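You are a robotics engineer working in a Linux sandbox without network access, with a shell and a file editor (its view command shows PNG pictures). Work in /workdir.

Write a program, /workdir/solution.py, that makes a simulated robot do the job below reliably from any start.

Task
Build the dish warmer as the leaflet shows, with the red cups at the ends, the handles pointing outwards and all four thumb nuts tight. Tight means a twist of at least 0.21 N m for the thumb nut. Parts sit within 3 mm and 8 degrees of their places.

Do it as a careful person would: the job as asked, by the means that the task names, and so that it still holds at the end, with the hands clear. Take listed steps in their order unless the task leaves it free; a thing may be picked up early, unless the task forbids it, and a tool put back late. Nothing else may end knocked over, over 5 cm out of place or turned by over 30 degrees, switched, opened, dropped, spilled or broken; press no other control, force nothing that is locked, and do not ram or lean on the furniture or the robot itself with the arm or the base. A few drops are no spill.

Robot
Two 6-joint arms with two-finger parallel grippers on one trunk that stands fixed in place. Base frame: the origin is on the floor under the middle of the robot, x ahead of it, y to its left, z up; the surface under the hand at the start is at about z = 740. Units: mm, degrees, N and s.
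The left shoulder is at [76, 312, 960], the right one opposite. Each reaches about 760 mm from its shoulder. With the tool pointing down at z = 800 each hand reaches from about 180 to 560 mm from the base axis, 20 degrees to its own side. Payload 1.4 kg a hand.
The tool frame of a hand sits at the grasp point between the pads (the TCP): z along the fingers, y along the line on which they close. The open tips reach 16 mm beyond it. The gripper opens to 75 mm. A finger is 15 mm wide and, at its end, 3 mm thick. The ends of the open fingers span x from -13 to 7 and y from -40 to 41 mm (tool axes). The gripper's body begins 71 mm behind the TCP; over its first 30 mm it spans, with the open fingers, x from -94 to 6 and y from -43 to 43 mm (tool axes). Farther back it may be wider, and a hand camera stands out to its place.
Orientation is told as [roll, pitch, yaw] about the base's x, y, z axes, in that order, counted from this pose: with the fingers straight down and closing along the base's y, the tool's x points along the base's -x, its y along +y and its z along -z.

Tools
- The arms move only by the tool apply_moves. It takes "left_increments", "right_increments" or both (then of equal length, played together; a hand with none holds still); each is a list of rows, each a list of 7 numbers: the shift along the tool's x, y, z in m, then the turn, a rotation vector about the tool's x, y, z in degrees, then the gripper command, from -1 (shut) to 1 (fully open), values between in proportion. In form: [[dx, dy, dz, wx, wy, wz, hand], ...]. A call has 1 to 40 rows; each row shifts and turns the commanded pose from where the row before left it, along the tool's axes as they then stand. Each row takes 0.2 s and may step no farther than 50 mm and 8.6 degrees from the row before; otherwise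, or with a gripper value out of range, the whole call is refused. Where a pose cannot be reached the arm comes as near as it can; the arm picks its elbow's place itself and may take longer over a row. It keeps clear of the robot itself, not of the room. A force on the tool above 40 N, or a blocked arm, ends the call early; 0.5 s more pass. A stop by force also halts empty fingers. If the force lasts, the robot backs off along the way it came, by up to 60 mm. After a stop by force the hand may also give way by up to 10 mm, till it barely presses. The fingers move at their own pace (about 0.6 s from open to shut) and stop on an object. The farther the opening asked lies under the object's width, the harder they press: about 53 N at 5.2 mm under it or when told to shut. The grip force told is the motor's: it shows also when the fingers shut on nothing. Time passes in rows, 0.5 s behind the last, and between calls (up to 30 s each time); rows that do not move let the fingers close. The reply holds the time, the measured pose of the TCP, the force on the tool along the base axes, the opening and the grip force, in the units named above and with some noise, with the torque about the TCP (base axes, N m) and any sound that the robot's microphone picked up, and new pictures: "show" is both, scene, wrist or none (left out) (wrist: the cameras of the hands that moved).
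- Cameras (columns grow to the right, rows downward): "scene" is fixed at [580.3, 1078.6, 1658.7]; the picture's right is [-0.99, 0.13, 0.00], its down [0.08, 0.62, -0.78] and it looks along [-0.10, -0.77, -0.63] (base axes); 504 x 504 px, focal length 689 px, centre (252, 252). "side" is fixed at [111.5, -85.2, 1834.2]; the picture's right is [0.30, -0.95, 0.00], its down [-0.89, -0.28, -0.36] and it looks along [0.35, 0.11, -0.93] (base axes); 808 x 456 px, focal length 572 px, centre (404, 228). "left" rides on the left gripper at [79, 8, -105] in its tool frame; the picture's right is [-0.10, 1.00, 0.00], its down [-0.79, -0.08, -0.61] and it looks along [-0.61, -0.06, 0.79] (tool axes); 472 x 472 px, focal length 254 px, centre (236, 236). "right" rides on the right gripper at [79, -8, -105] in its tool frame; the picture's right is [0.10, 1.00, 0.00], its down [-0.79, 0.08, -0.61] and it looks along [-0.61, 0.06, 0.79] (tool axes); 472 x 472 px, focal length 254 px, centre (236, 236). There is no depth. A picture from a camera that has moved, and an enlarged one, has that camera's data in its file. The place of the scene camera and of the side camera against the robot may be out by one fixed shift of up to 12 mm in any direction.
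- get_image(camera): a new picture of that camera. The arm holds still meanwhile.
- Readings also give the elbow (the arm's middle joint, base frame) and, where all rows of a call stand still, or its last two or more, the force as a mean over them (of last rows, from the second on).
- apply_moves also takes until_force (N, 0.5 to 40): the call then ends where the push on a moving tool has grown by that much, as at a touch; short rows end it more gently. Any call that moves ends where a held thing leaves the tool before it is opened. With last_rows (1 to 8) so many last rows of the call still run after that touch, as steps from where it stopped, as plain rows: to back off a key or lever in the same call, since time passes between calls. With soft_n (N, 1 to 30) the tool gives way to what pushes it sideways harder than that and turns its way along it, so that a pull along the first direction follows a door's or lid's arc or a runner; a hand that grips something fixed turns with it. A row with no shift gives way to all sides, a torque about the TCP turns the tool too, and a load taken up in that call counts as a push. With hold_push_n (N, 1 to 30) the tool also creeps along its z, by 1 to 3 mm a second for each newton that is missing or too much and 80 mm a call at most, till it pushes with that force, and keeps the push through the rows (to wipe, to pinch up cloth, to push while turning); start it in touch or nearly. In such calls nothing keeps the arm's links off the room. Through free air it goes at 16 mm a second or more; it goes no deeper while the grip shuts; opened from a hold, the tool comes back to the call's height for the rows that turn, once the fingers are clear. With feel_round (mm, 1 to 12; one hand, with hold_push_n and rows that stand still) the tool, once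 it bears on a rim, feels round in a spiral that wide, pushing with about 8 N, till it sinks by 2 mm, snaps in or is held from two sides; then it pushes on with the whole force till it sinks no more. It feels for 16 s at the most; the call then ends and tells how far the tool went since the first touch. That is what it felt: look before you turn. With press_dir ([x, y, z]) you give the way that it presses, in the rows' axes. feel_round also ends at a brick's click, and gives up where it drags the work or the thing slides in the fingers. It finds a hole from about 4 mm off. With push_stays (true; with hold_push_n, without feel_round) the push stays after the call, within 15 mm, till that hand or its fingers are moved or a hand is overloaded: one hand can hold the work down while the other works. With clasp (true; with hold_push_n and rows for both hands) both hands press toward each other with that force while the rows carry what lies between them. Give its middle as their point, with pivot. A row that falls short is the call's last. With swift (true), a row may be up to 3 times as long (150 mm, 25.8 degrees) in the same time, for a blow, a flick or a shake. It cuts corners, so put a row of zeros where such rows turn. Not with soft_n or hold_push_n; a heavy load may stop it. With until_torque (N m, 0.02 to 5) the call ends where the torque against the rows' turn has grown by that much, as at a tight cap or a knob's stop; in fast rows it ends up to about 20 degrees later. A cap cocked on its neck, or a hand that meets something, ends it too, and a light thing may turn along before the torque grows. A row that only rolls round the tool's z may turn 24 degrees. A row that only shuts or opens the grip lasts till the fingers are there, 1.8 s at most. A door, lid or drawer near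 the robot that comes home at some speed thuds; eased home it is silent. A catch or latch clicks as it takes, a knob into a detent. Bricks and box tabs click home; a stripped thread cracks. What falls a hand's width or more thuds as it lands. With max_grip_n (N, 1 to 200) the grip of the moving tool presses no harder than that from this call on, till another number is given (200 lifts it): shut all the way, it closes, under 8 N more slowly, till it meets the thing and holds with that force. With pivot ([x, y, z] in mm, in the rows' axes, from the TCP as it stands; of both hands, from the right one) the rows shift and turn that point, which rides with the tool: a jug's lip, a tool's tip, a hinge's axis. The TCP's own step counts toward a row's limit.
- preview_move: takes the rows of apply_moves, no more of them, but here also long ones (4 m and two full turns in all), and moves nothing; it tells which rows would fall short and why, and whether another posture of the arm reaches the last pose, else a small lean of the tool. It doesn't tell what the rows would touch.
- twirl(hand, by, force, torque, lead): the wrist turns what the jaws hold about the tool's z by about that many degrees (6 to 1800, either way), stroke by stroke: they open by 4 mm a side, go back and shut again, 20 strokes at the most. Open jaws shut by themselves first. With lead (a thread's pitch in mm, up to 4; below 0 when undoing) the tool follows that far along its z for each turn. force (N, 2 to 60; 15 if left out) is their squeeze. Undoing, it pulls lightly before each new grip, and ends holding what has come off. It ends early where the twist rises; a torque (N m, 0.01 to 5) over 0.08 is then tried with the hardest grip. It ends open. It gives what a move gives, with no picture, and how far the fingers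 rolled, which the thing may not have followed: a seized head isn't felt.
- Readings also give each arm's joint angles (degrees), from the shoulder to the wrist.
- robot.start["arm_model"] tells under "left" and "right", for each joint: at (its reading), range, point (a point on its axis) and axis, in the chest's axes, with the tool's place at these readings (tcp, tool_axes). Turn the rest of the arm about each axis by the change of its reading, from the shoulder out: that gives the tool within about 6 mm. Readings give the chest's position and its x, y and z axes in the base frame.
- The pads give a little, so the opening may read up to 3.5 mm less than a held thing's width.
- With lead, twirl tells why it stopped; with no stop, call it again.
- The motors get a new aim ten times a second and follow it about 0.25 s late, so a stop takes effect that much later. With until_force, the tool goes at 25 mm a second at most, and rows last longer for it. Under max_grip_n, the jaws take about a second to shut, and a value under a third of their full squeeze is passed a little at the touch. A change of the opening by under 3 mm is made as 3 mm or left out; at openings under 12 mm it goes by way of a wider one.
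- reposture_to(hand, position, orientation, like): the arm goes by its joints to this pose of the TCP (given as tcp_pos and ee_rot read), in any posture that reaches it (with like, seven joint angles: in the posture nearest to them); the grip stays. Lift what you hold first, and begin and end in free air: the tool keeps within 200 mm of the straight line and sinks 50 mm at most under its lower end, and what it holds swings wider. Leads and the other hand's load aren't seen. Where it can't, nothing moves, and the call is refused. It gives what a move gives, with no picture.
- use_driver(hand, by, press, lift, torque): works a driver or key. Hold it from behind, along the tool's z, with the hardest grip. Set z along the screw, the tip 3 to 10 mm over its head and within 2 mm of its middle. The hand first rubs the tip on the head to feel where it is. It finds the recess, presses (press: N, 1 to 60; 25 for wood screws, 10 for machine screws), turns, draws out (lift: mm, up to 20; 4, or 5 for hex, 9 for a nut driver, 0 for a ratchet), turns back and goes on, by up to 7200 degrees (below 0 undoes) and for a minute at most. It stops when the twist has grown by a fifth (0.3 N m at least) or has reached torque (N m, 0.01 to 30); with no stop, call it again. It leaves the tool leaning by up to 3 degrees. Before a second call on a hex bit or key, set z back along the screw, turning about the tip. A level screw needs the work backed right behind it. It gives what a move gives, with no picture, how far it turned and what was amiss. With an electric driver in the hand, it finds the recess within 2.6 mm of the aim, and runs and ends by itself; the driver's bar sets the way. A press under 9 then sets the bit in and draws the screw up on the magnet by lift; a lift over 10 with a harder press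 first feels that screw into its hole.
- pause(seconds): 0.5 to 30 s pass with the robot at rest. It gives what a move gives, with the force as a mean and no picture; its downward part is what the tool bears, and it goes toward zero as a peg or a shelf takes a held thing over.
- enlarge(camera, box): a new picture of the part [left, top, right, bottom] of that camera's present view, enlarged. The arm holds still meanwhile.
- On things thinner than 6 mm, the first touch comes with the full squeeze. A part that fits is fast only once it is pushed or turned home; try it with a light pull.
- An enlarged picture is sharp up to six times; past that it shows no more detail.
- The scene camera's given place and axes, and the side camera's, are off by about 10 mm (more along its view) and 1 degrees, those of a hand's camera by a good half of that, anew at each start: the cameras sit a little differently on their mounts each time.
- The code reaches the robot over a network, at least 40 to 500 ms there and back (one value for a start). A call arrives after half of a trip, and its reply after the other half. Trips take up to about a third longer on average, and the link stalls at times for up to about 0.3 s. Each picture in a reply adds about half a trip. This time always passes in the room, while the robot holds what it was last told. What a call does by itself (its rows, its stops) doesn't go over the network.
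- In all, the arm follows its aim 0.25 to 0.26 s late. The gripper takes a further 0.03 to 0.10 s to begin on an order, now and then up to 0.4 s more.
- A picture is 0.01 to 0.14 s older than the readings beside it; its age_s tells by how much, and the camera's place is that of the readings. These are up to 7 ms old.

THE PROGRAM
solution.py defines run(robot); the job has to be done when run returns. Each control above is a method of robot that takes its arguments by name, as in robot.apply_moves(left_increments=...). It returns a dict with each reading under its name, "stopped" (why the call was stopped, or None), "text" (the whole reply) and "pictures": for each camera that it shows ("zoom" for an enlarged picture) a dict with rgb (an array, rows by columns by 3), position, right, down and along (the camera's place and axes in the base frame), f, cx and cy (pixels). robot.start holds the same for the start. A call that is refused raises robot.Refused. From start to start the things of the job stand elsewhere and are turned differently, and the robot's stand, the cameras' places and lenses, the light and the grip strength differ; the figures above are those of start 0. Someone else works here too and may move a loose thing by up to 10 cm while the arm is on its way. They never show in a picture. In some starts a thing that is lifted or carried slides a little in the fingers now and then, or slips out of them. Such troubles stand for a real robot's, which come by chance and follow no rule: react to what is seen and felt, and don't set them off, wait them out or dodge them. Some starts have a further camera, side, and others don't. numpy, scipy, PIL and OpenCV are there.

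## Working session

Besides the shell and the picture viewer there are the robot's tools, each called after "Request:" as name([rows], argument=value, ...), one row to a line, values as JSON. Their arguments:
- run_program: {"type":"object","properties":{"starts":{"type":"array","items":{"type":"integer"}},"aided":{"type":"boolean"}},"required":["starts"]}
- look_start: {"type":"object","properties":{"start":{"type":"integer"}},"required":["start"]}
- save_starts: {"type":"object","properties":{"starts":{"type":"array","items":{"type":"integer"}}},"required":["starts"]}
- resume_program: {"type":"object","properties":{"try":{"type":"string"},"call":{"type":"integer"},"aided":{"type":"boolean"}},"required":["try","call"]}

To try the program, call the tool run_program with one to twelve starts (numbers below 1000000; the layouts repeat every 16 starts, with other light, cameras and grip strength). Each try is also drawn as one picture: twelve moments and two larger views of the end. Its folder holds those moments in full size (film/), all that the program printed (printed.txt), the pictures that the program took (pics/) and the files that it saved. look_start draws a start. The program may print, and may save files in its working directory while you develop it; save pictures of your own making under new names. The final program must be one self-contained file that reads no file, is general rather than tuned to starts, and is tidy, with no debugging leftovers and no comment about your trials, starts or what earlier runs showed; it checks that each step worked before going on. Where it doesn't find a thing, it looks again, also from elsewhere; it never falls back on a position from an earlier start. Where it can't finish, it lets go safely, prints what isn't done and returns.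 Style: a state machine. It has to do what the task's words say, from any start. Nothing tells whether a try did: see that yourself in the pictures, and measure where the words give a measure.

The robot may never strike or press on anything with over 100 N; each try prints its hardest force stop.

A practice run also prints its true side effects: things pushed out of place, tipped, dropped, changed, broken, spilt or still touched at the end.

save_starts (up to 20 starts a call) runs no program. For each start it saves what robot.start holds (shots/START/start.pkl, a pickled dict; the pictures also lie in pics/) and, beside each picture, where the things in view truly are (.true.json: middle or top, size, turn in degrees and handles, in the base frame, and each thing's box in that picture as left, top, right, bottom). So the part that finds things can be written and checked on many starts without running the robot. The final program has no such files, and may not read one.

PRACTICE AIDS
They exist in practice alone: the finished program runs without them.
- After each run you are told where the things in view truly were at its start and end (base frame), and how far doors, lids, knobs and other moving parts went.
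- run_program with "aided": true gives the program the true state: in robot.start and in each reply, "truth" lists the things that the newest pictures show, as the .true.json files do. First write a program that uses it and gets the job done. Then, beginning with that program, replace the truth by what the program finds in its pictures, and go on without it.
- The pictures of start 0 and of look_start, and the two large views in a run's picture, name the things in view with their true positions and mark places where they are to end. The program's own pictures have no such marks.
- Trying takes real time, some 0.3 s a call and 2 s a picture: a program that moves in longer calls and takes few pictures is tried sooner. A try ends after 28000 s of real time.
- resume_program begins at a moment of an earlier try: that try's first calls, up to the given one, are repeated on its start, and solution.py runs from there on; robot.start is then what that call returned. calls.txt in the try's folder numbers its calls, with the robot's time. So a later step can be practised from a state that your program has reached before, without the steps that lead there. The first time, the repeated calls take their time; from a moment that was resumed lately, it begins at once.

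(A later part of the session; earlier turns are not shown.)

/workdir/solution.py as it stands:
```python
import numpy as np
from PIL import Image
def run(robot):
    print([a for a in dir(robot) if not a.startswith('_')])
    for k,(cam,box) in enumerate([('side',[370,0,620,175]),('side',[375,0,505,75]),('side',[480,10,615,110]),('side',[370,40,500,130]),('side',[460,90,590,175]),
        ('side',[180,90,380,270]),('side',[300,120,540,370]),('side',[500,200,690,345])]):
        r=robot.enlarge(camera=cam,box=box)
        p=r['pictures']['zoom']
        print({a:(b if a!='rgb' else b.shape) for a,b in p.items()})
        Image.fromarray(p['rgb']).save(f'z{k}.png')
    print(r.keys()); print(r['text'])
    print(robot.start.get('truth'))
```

View /workdir/runs/002_start0/z0.png

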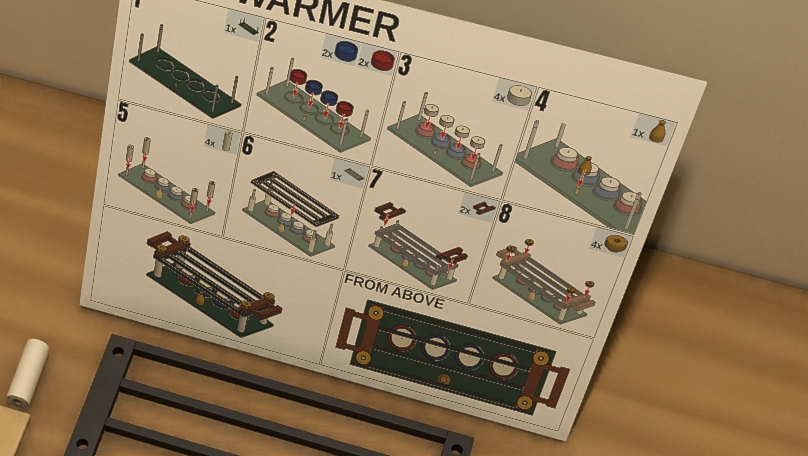

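View /workdir/runs/002_start0/z2.png

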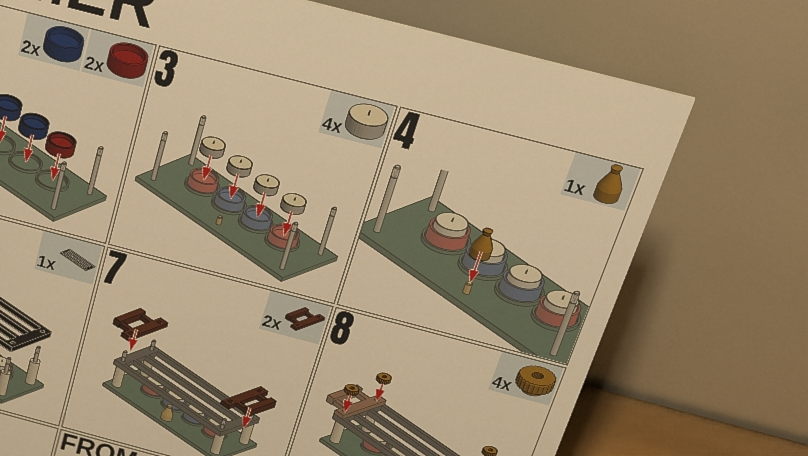

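View /workdir/runs/002_start0/z3.png

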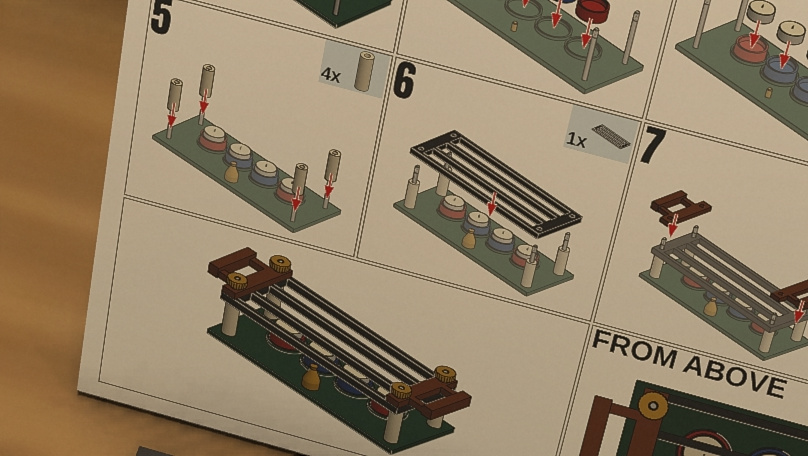

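View /workdir/runs/002_start0/z5.png

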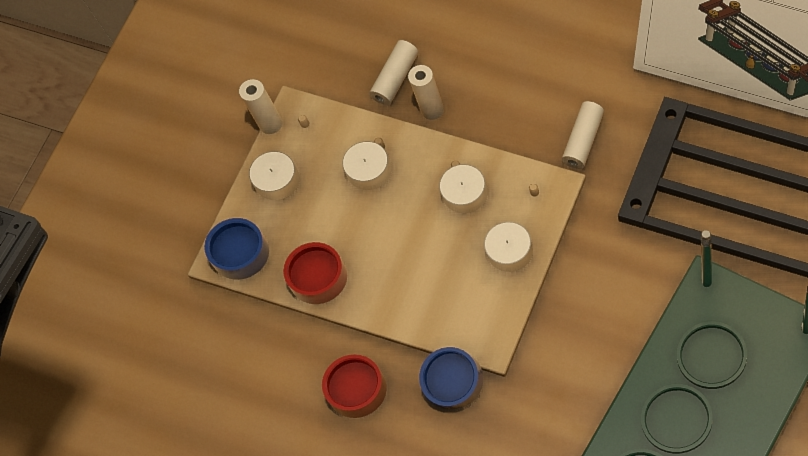

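View /workdir/runs/002_start0/z6.png

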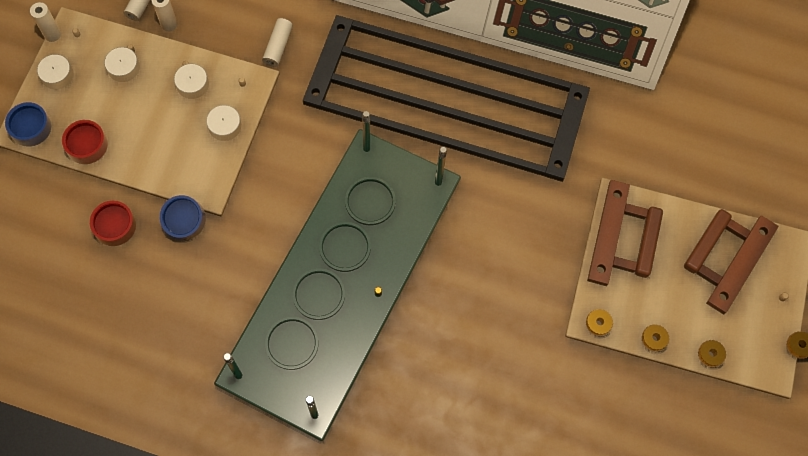

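View /workdir/runs/002_start0/z7.png

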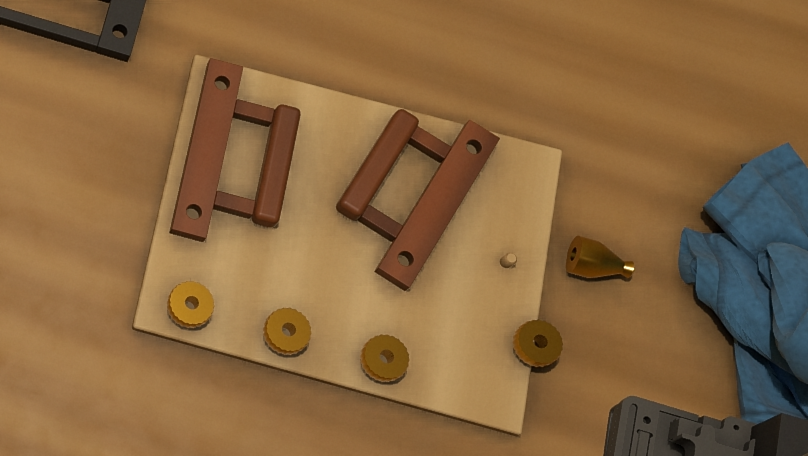

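View /workdir/runs/002_start0/film.png

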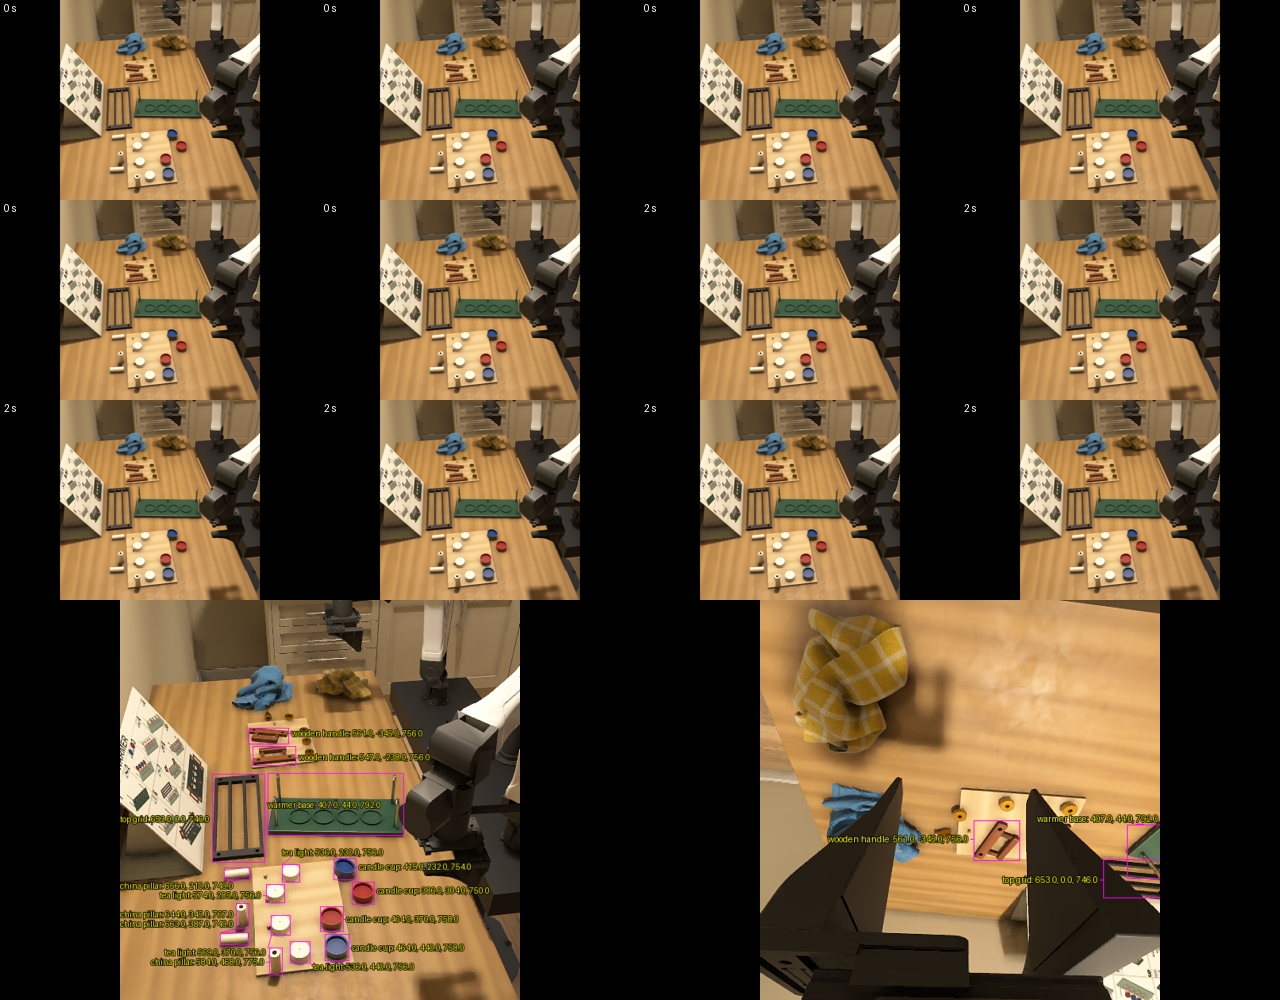

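```bash
cd /workdir; cat > /tmp/a.py <<'E'
import pickle, numpy as np, json, cv2
from PIL import Image
def top(p,z=750,x0=200,x1=780,y0=-620,y1=620,s=0.8):
    X,Y=np.meshgrid(np.arange(x1,x0,-1/s),np.arange(y1,y0,-1/s),indexing='ij')
    P=np.stack([X,Y,np.full_like(X,z)],-1)-p['position']
    d=P@p['along']
    u=p['cx']+p['f']*(P@p['right'])/d; v=p['cy']+p['f']*(P@p['down'])/d
    return cv2.remap(p['rgb'],u.astype('f'),v.astype('f'),cv2.INTER_CUBIC)
ims=[]
for i in range(16):
    s=pickle.load(open(f'shots/{i}/start.pkl','rb'))
    im=top(s['pictures']['side']).copy()
    cv2.putText(im,str(i),(10,30),0,1,(0,255,255),2)
    ims.append(im)
    T={}
    for c in ['scene','side','left','right']:
        for t in json.load(open(f'shots/{i}/pics/000_{c}.true.json'))['things']:
            T[(t['name'],tuple(t['centre']))]=t
    print(i,' | '.join(f"{t['name'].split()[-1]} {t['centre'][0]:.0f},{t['centre'][1]:.0f},{t['centre'][2]:.0f}"+(f" y{t['yaw']:.0f}" if t['name'].split()[-1] in('base','grid','handle') or t['tilt']>30 else '')+(f" T{t['tilt']}" if t['tilt'] else '') for t in sorted(T.values(),key=lambda t:t['name'])))
for j in range(2):
    M=np.vstack([np.hstack(ims[8*j+2*k:8*j+2*k+2]) for k in range(4)])
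    Image.fromarray(M).save(f'/tmp/m{j}.png')
E
python3 /tmp/a.py
```

```text
0 cup 464,370,758 | cup 464,440,758 | cup 415,232,754 T12 | cup 386,304,750 | pillar 584,468,775 | pillar 663,387,749 y-93 T90 | pillar 644,345,767 | pillar 656,210,749 y-88 T90 | light 536,440,756 | light 569,370,756 | light 574,285,756 | light 536,230,756 | grid 653,0,746 y-90 | base 407,44,792 y-9 | handle 547,-238,756 y-88 | handle 561,-345,756 y73
1 cup 365,329,750 | cup 447,405,758 | cup 387,163,750 | cup 446,253,758 | pillar 627,435,767 | pillar 667,356,749 y97 T90 | pillar 642,143,767 | pillar 606,214,775 | light 536,390,756 | light 532,333,756 | light 536,250,756 | light 536,180,756 | grid 637,-71,746 y-91 | base 498,-50,792 y-90 | handle 558,-285,756 y-90 | handle 626,-447,756 y92 T7
2 cup 464,320,758 | cup 457,403,758 | cup 403,162,750 | cup 401,239,750 | pillar 592,418,775 | pillar 580,338,775 | pillar 596,164,775 | pillar 600,214,775 | light 536,390,756 | light 536,320,756 | light 536,250,756 | light 541,156,756 | grid 660,-39,746 y-90 | base 498,-50,792 y-90 | handle 558,-285,756 y-90 | handle 617,-428,756 y-157
3 cup 363,343,750 | cup 464,490,758 | cup 436,285,758 | cup 464,350,758 | pillar 632,532,767 | pillar 602,455,775 | pillar 642,281,767 | pillar 596,374,775 | light 527,522,756 | light 536,420,756 | light 536,350,756 | light 644,370,748 | grid 656,68,746 y-88 | base 462,48,792 y-106 | handle 558,-185,756 y-90 | handle 558,-278,756 y-90
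4 cup 425,219,756 T17 | cup 464,290,758 | cup 464,80,758 | cup 464,150,758 | pillar 593,290,775 | pillar 658,324,749 y90 T90 | pillar 622,144,775 | pillar 618,46,775 | light 536,290,756 | light 619,202,756 | light 545,192,756 | light 536,80,756 | grid 647,-166,746 y-89 | base 460,-144,792 y-96 | handle 558,-385,756 y-90 | handle 616,-515,756 y125
5 cup 514,370,758 | cup 514,440,758 | cup 514,230,758 | cup 514,300,758 | pillar 668,519,749 y-6 T90 | pillar 636,382,775 | pillar 661,322,775 | pillar 636,183,767 | light 586,440,756 | light 586,370,756 | light 586,300,756 | light 586,230,756 | grid 703,0,746 y-90 | base 452,79,792 y-3 | handle 594,-235,756 y-86 | handle 679,-368,755 y-28 T8
6 cup 377,237,750 | cup 429,433,756 T17 | cup 449,189,758 | cup 464,250,758 | pillar 556,459,749 y23 T90 | pillar 657,324,749 y-89 T90 | pillar 574,105,749 y-4 T90 | pillar 644,227,767 | light 504,392,756 | light 536,320,756 | light 536,250,756 | light 536,180,756 | grid 643,-57,746 y-93 | base 478,-53,792 y-91 | handle 556,-286,756 y-93 | handle 550,-379,756 y-93
7 cup 371,207,750 | cup 455,337,755 T14 | cup 387,102,750 | cup 459,132,758 | pillar 579,260,775 | pillar 516,202,775 | pillar 654,195,767 | pillar 643,115,767 | light 536,290,756 | light 473,273,756 | light 536,150,756 | light 543,83,756 | grid 653,-150,746 y-90 | base 497,-152,792 y-89 | handle 558,-385,756 y-90 | handle 633,-530,755 y16 T9
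8 cup 389,219,750 | cup 464,290,758 | cup 464,80,758 | cup 387,129,750 | pillar 593,290,775 | pillar 582,255,775 | pillar 601,198,775 | pillar 667,71,749 y94 T90 | light 536,290,756 | light 536,220,756 | light 536,150,756 | light 536,80,756 | grid 643,-166,746 y-85 | base 477,-139,792 y-90 | handle 560,-389,756 y-87 | handle 566,-482,756 y-87
9 cup 365,229,750 | cup 479,412,758 | cup 449,182,758 | cup 464,250,758 | pillar 585,421,775 | pillar 580,371,775 | pillar 643,199,767 | pillar 541,251,775 | light 631,346,754 T20 | light 536,320,756 | light 642,286,748 | light 561,197,756 | grid 659,-46,746 y-89 | base 494,-43,792 y-93 | handle 578,-280,756 y70 | handle 558,-378,756 y-90
10 cup 348,285,750 | cup 458,408,758 | cup 420,212,755 T14 | cup 464,300,758 | pillar 611,416,775 | pillar 661,365,749 y88 T90 | pillar 614,301,775 | pillar 669,227,749 y-84 T90 | light 536,440,756 | light 563,373,756 | light 536,300,756 | light 536,230,756 | grid 651,-14,746 y-94 | base 497,-1,792 y-91 | handle 542,-235,756 y87 | handle 558,-329,756 y-90
11 cup 369,316,750 | cup 469,434,756 T16 | cup 489,181,758 | cup 391,196,750 | pillar 662,394,749 y-90 T90 | pillar 593,320,775 | pillar 595,115,749 y-29 T90 | pillar 568,199,775 | light 573,379,756 | light 536,320,756 | light 536,250,756 | light 643,206,748 | grid 654,-60,746 y-92 | base 504,-53,792 y-90 | handle 549,-273,756 y96 | handle 552,-377,756 y-89
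12 cup 373,428,750 | cup 470,535,756 T15 | cup 395,324,750 | cup 464,350,758 | pillar 582,477,775 | pillar 593,420,775 | pillar 639,269,767 | pillar 554,232,767 | light 575,529,755 T25 | light 536,420,756 | light 537,318,756 | light 736,375,748 | grid 653,50,746 y-90 | base 404,38,792 y-17 | handle 558,-186,756 y-90 | handle 558,-279,756 y-90
13 cup 380,361,750 | cup 424,463,756 T16 | cup 464,230,758 | cup 399,265,750 | pillar 594,412,775 | pillar 466,388,775 | pillar 667,287,749 y87 T90 | pillar 609,206,775 | light 536,440,756 | light 536,370,756 | light 508,309,756 | light 536,230,756 | grid 651,-10,746 y-92 | base 474,-11,792 y-90 | handle 558,-235,756 y-90 | handle 558,-328,756 y-90
14 cup 367,295,750 | cup 423,390,756 T15 | cup 393,198,750 | cup 464,250,758 | pillar 593,390,775 | pillar 616,342,775 | pillar 637,195,767 | pillar 616,154,775 | light 530,431,754 T22 | light 550,327,756 | light 536,250,756 | light 560,191,756 | grid 640,-56,746 y-85 | base 469,-46,792 y-86 | handle 563,-284,756 y-91 | handle 561,-377,756 y-91
15 cup 464,320,758 | cup 442,434,756 T17 | cup 396,167,750 | cup 393,249,750 | pillar 664,343,749 y-95 T90 | pillar 527,383,775 | pillar 645,273,767 | pillar 642,169,767 | light 530,433,754 T20 | light 561,332,756 | light 536,250,756 | light 536,194,756 | grid 647,-48,746 y-92 | base 491,-52,792 y-88 | handle 599,-267,756 y88 | handle 601,-387,756 y82
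```

View /tmp/m0.png

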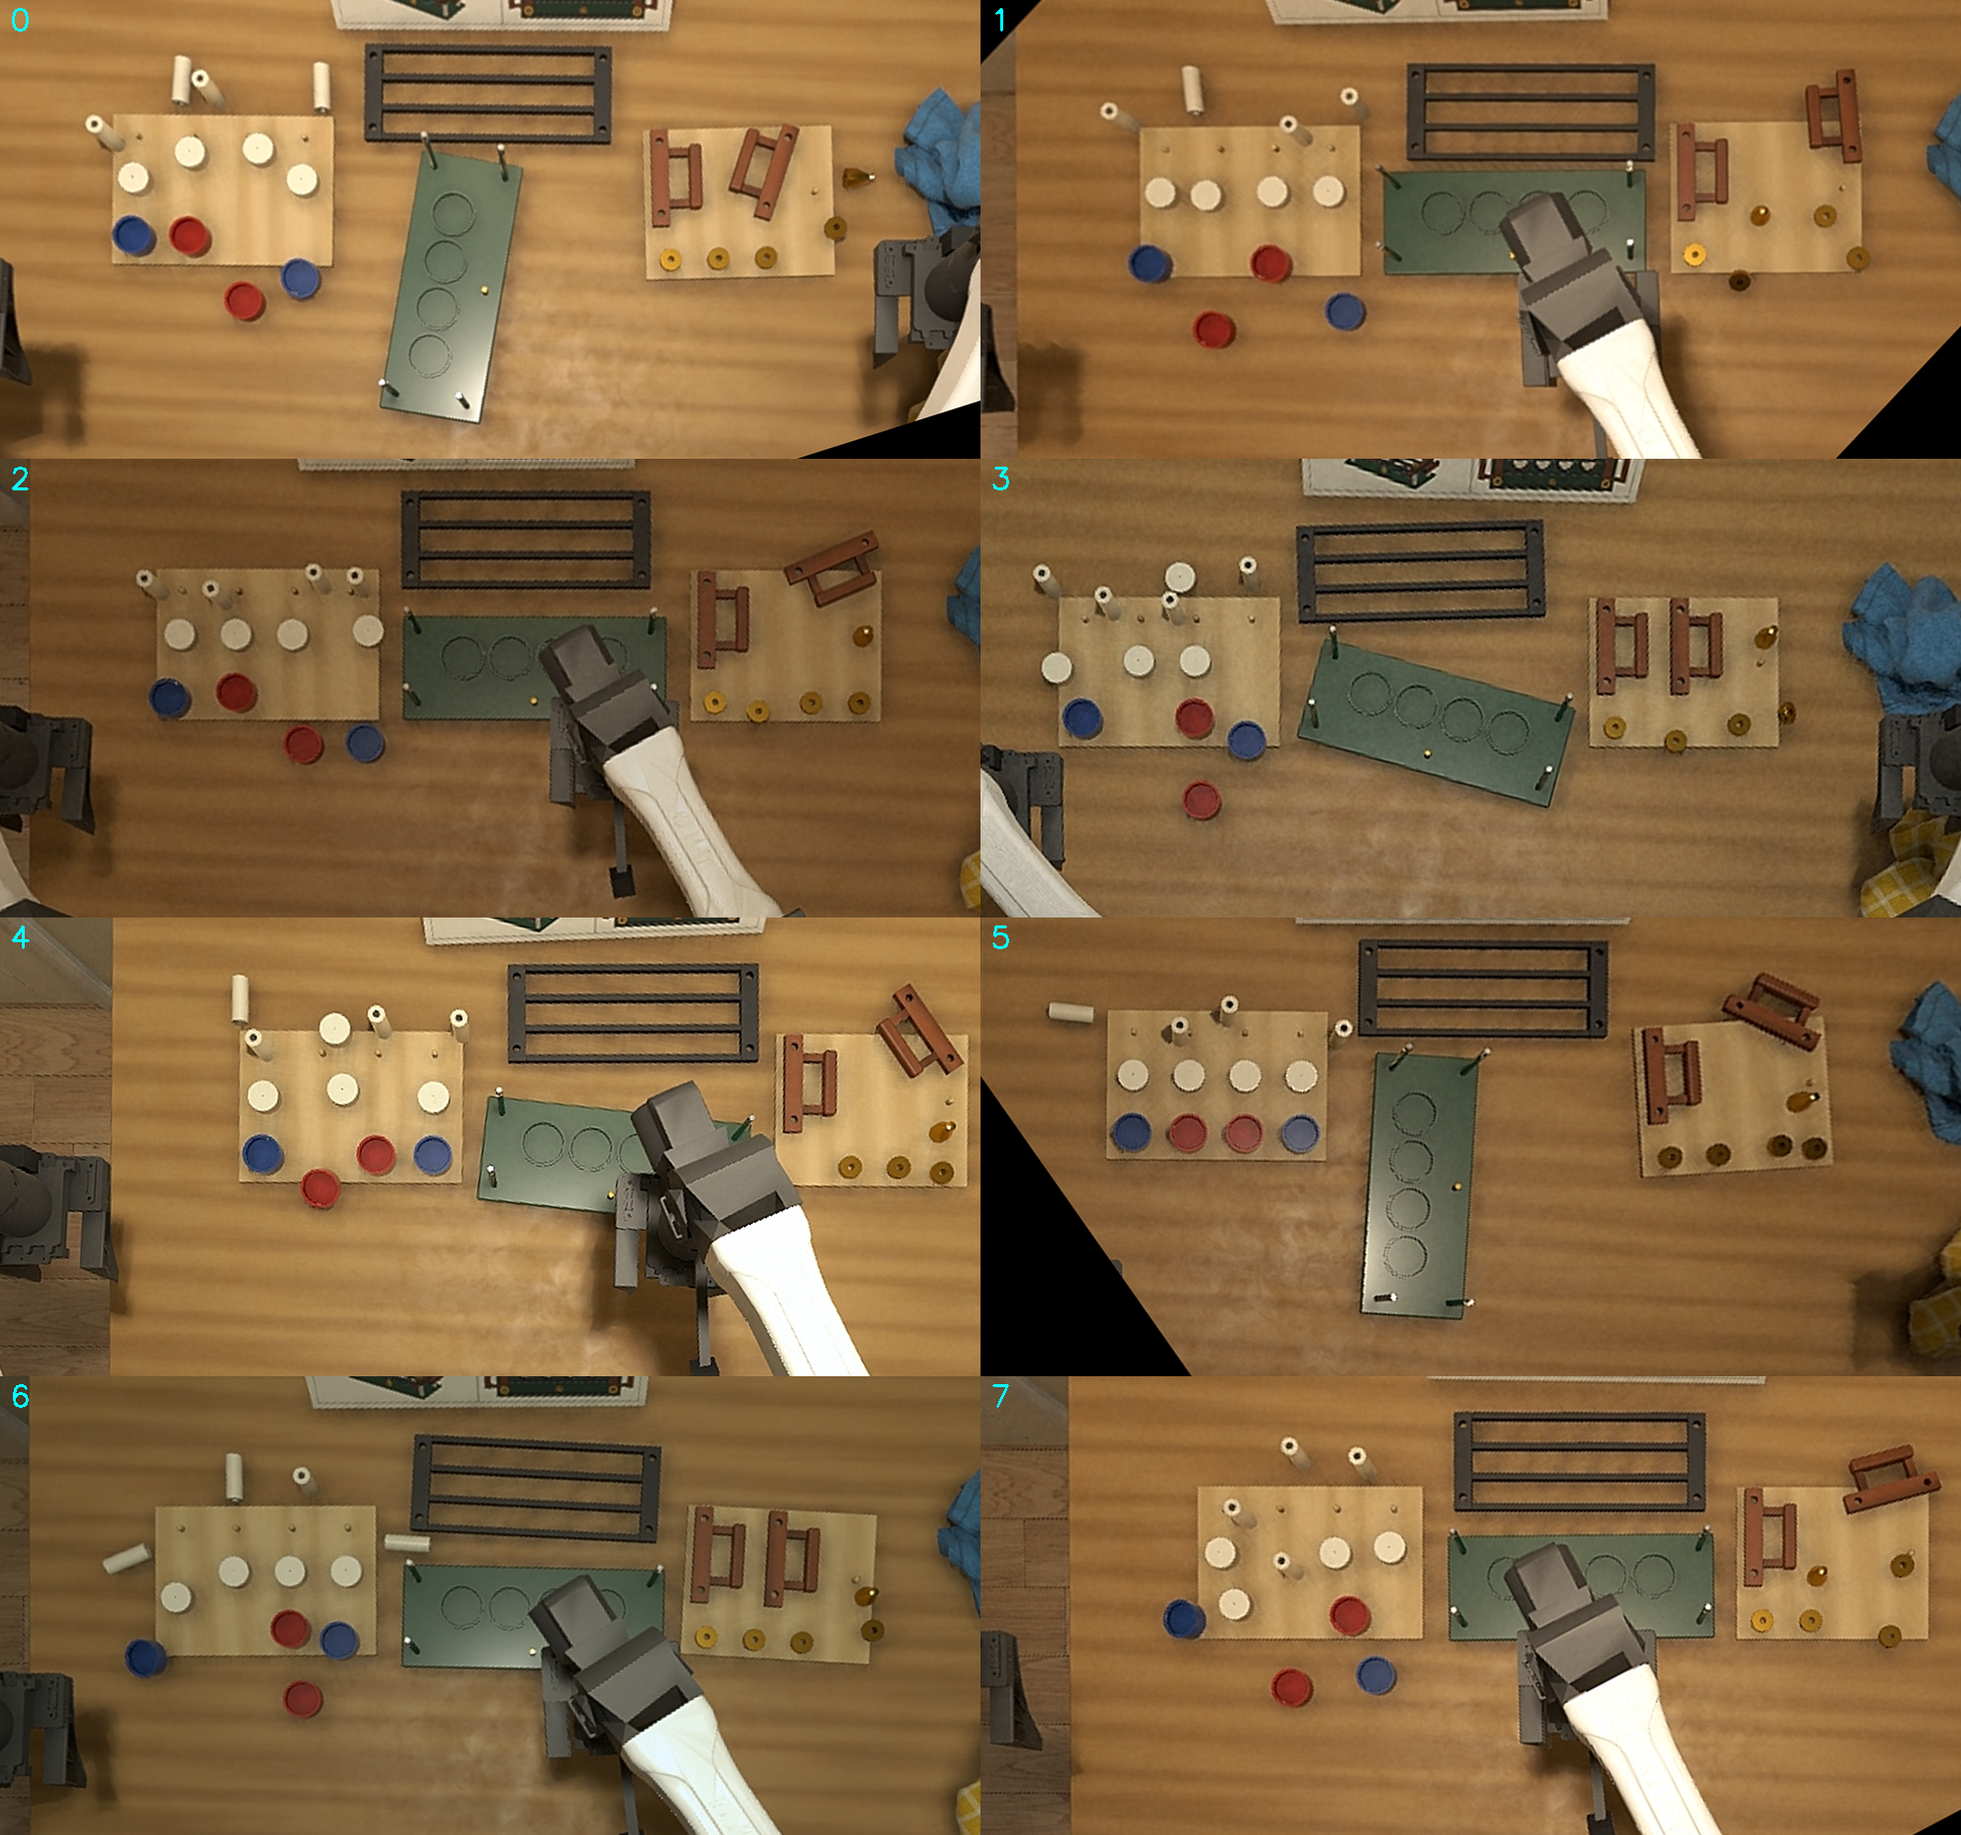

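View /tmp/m1.png

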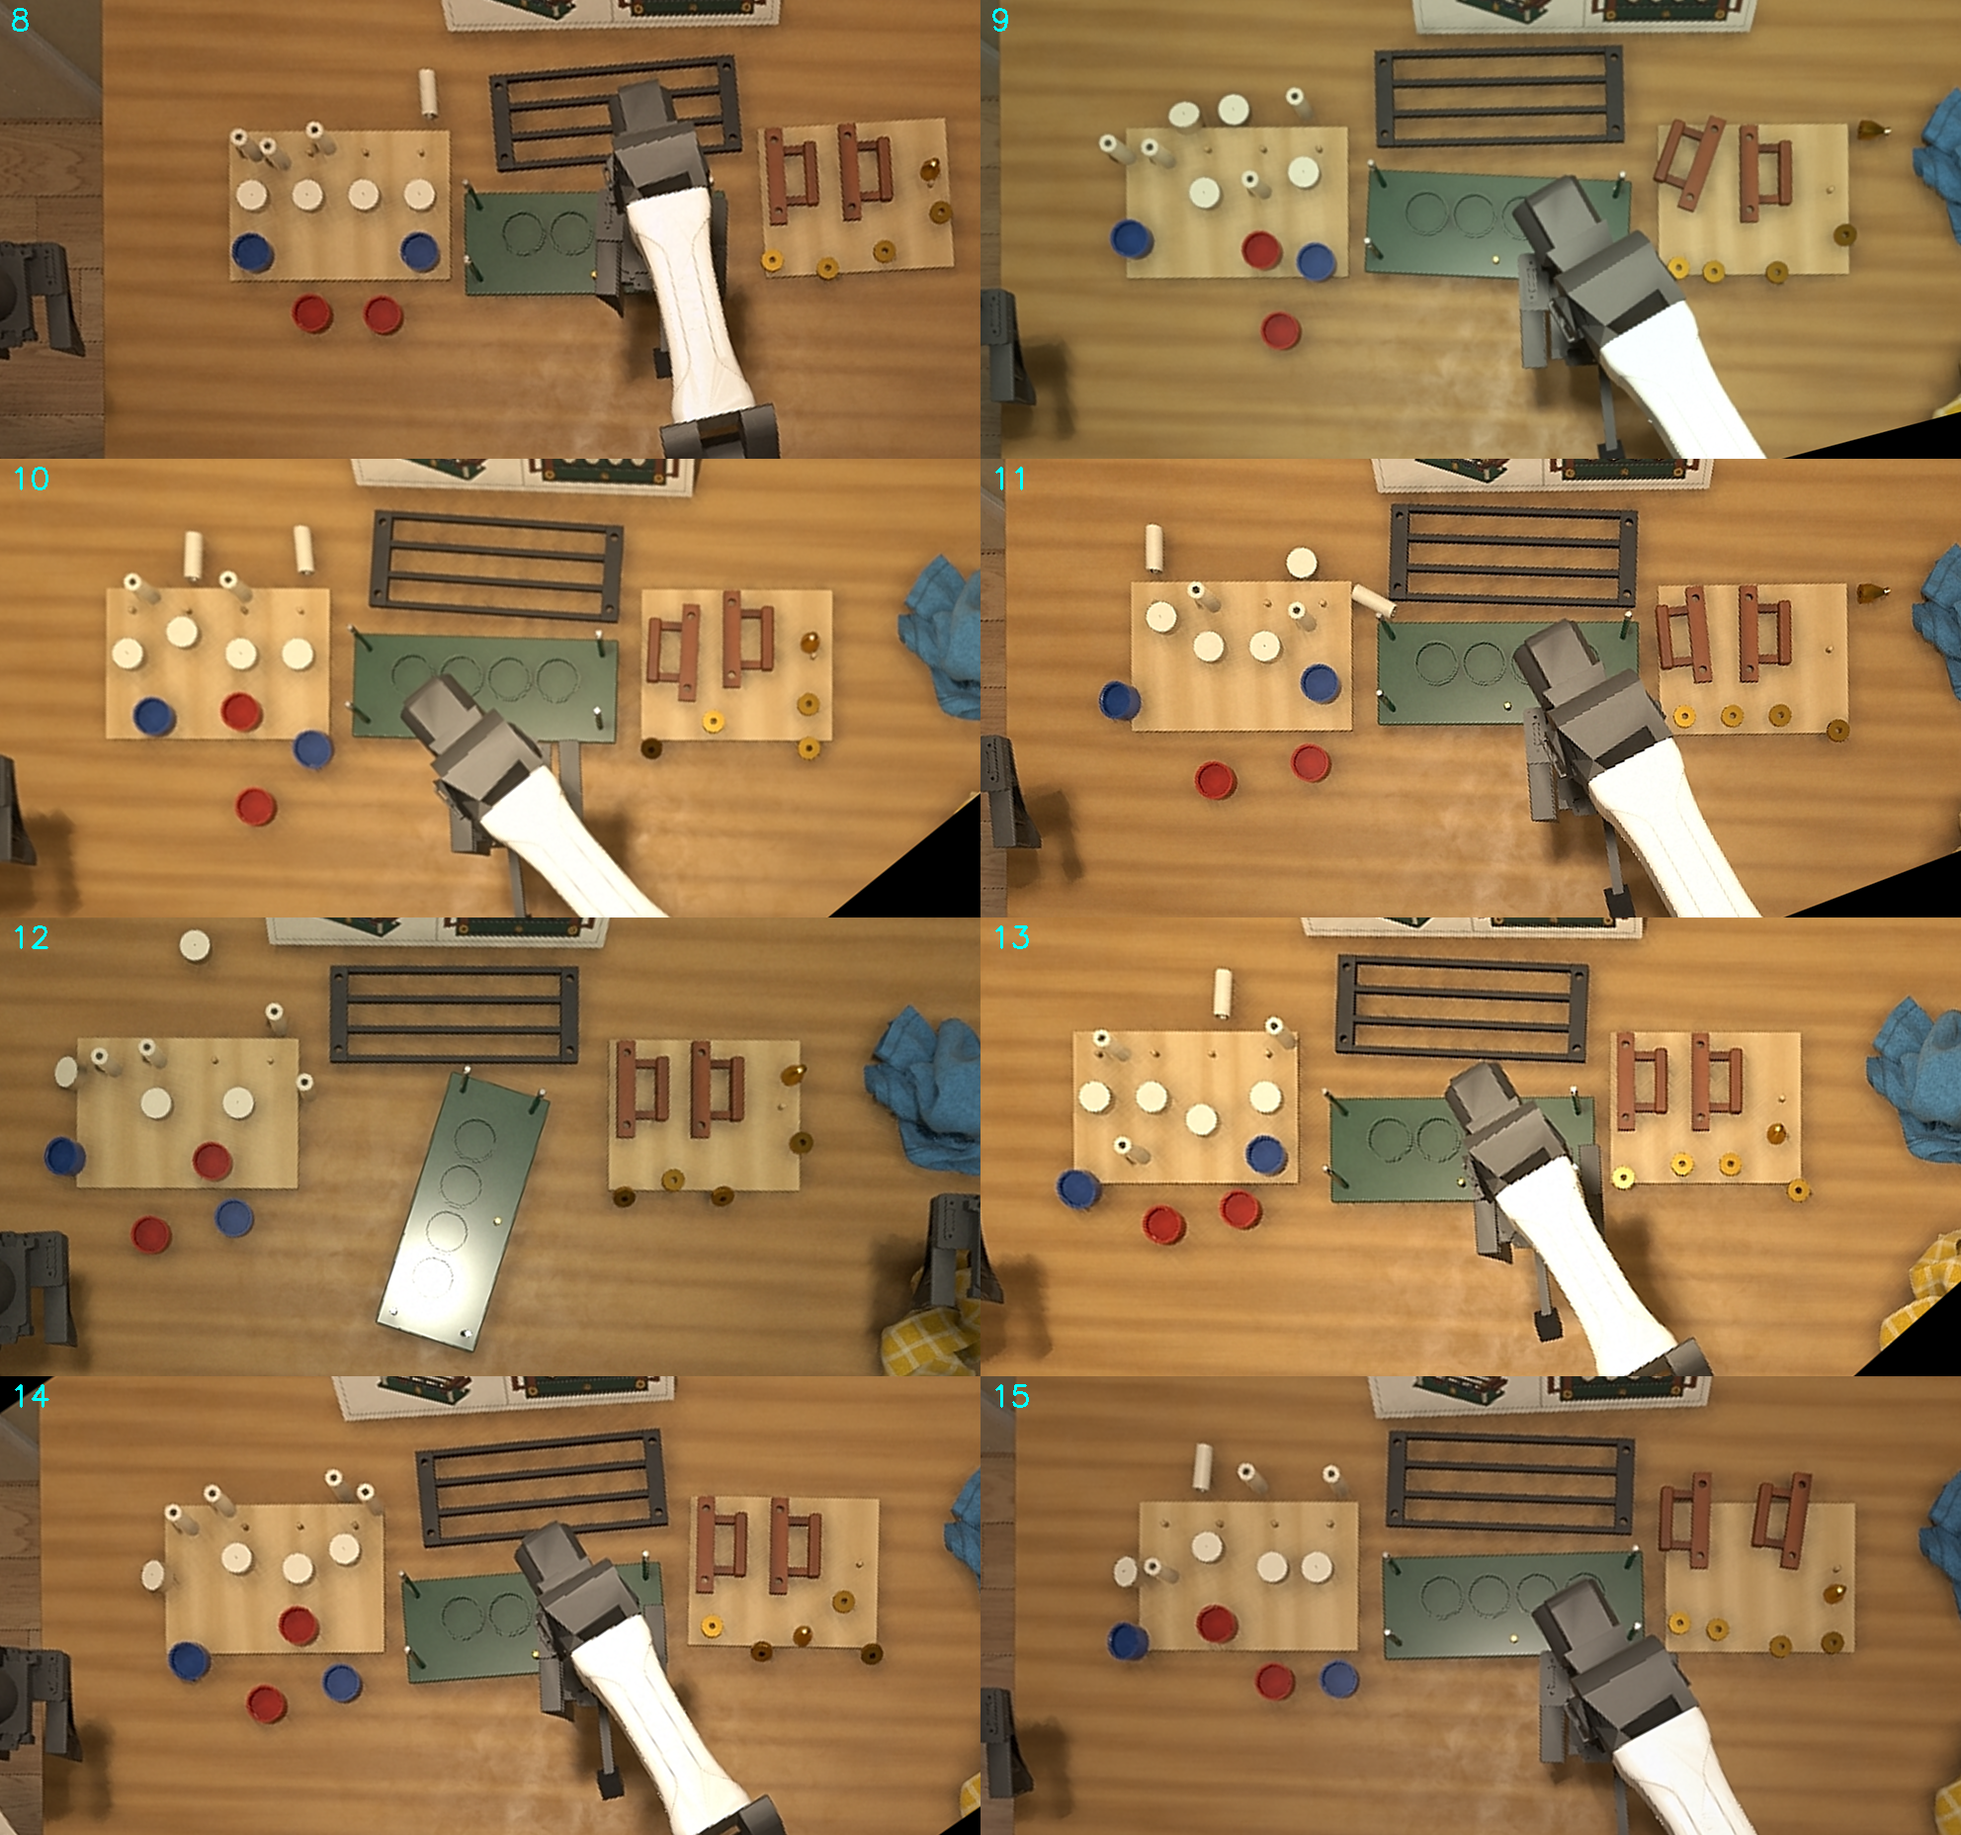

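```bash
mkdir -p /workdir/dev && cd /workdir && cat > dev/lib0.py <<'E'
import time, pickle
import numpy as np
from scipy.spatial.transform import Rotation as Rot
R0=np.diag([-1.,1,-1])
def rpy(r): return Rot.from_euler('xyz',r,degrees=True).as_matrix()@R0
def to_rpy(R): return Rot.from_matrix(R@R0).as_euler('xyz',degrees=True)
def rv(v): return Rot.from_rotvec(v,degrees=True).as_matrix()
def lg(R): return Rot.from_matrix(R).as_rotvec(degrees=True)
class X:
    def __init__(s,robot):
        s.r=robot; s.last=dict(robot.start); s.log=[]
        s.cmd={h:s.pose(h) for h in('left','right')}; s.g={'left':1.,'right':1.}
        s.log.append(('start',None,None,robot.start))
    def pose(s,h): return np.array(s.last[h+'_tcp_pos'],float),rpy(s.last[h+'_ee_rot'])
    def call(s,name,tag='',**k):
        t=time.time()
        r=getattr(s.r,name)(**k); s.last.update(r)
        s.log.append((name,tag,{h:(c[0].copy(),c[1].copy()) for h,c in s.cmd.items()},r))
        s.dt=time.time()-t
        return r
    def rows(s,h,p,R,step=30,astep=7,n=None):
        p0,Ra=s.cmd[h]; p=np.array(p,float); w=lg(Ra.T@R)
        n=n or max(1,int(np.ceil(max(np.linalg.norm(p-p0)/step,np.linalg.norm(w)/astep))))
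        out=[]
        for i in range(n):
            Ri=Ra@rv(w*i/n)
            out.append([*(Ri.T@(p-p0)/n/1000),*(w/n),s.g[h]])
        s.cmd[h]=(p,R)
        return [[float(a) for a in r] for r in out]
    def go(s,h,p,R=None,g=None,step=30,astep=7,n=None,still=0,tag='',quiet=False,**k):
        if R is None: R=s.cmd[h][1]
        if g is not None: s.g[h]=g
        rows=s.rows(h,p,R,step,astep,n)+[[0,0,0,0,0,0,s.g[h]]]*still
        while rows:
            r=s.call('apply_moves',tag=tag,**{h+'_increments':rows[:40]},**k); rows=rows[40:]
        if not quiet: s.show(h,tag,r)
        return r
    def show(s,h,tag,r):
        pm,Rm=s.pose(h); p,R=s.cmd[h]
        print(f"{tag:8s} t={s.last['time']:.1f} rt={s.dt:.1f} p={pm} e={np.round(pm-p,1)} er={np.round(lg(Rm@R.T),1)} F={s.last[h+'_contact_force']} w={s.last[h+'_grip_width']} q={s.last[h+'_joint angles']}",r['stopped'] or '')
    def save(s): pickle.dump(s.log,open('log.pkl','wb'))
E
cat dev/lib0.py > solution.py; cat >> solution.py <<'E'
def run(robot):
    import os,sys
    print(time.time(), os.getcwd(), os.cpu_count())
    x=X(robot); h='left'
    R=rpy([0,0,0])
    r=x.go(h,x.cmd[h][0],still=2,tag='still'); print(r['text'])
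    r=x.go(h,[350,250,900],R,tag='go'); print(r['text'])
    x.go(h,[350,250,900],R,tag='still')
    x.go(h,[350,250,900],R,tag='still',still=5)
    for ax in range(3):
        p=np.array([350,250,900.])
        for d in [2]*5+[-2]*10+[2]*5:
            p[ax]+=d; x.go(h,p,R,tag=f'ax{ax} {d}')
    for yaw in (30,60,0,-60,-100,-30):
        x.go(h,[350,250,900],rpy([0,0,yaw]),tag=f'yaw{yaw}')
    x.go(h,[400,150,880],rpy([0,0,-30]),tag='pic',show='wrist')
    x.call('get_image',camera='left'); print('img',x.dt)
    x.call('enlarge',camera='left',box=[150,150,320,320]); print('zoom',x.dt)
    r=robot.preview_move(left_increments=[[-0.05,0,0,0,0,0,1]]*6); print(r)
    x.save(); print(time.time())
E
```

```text
(no output)
```

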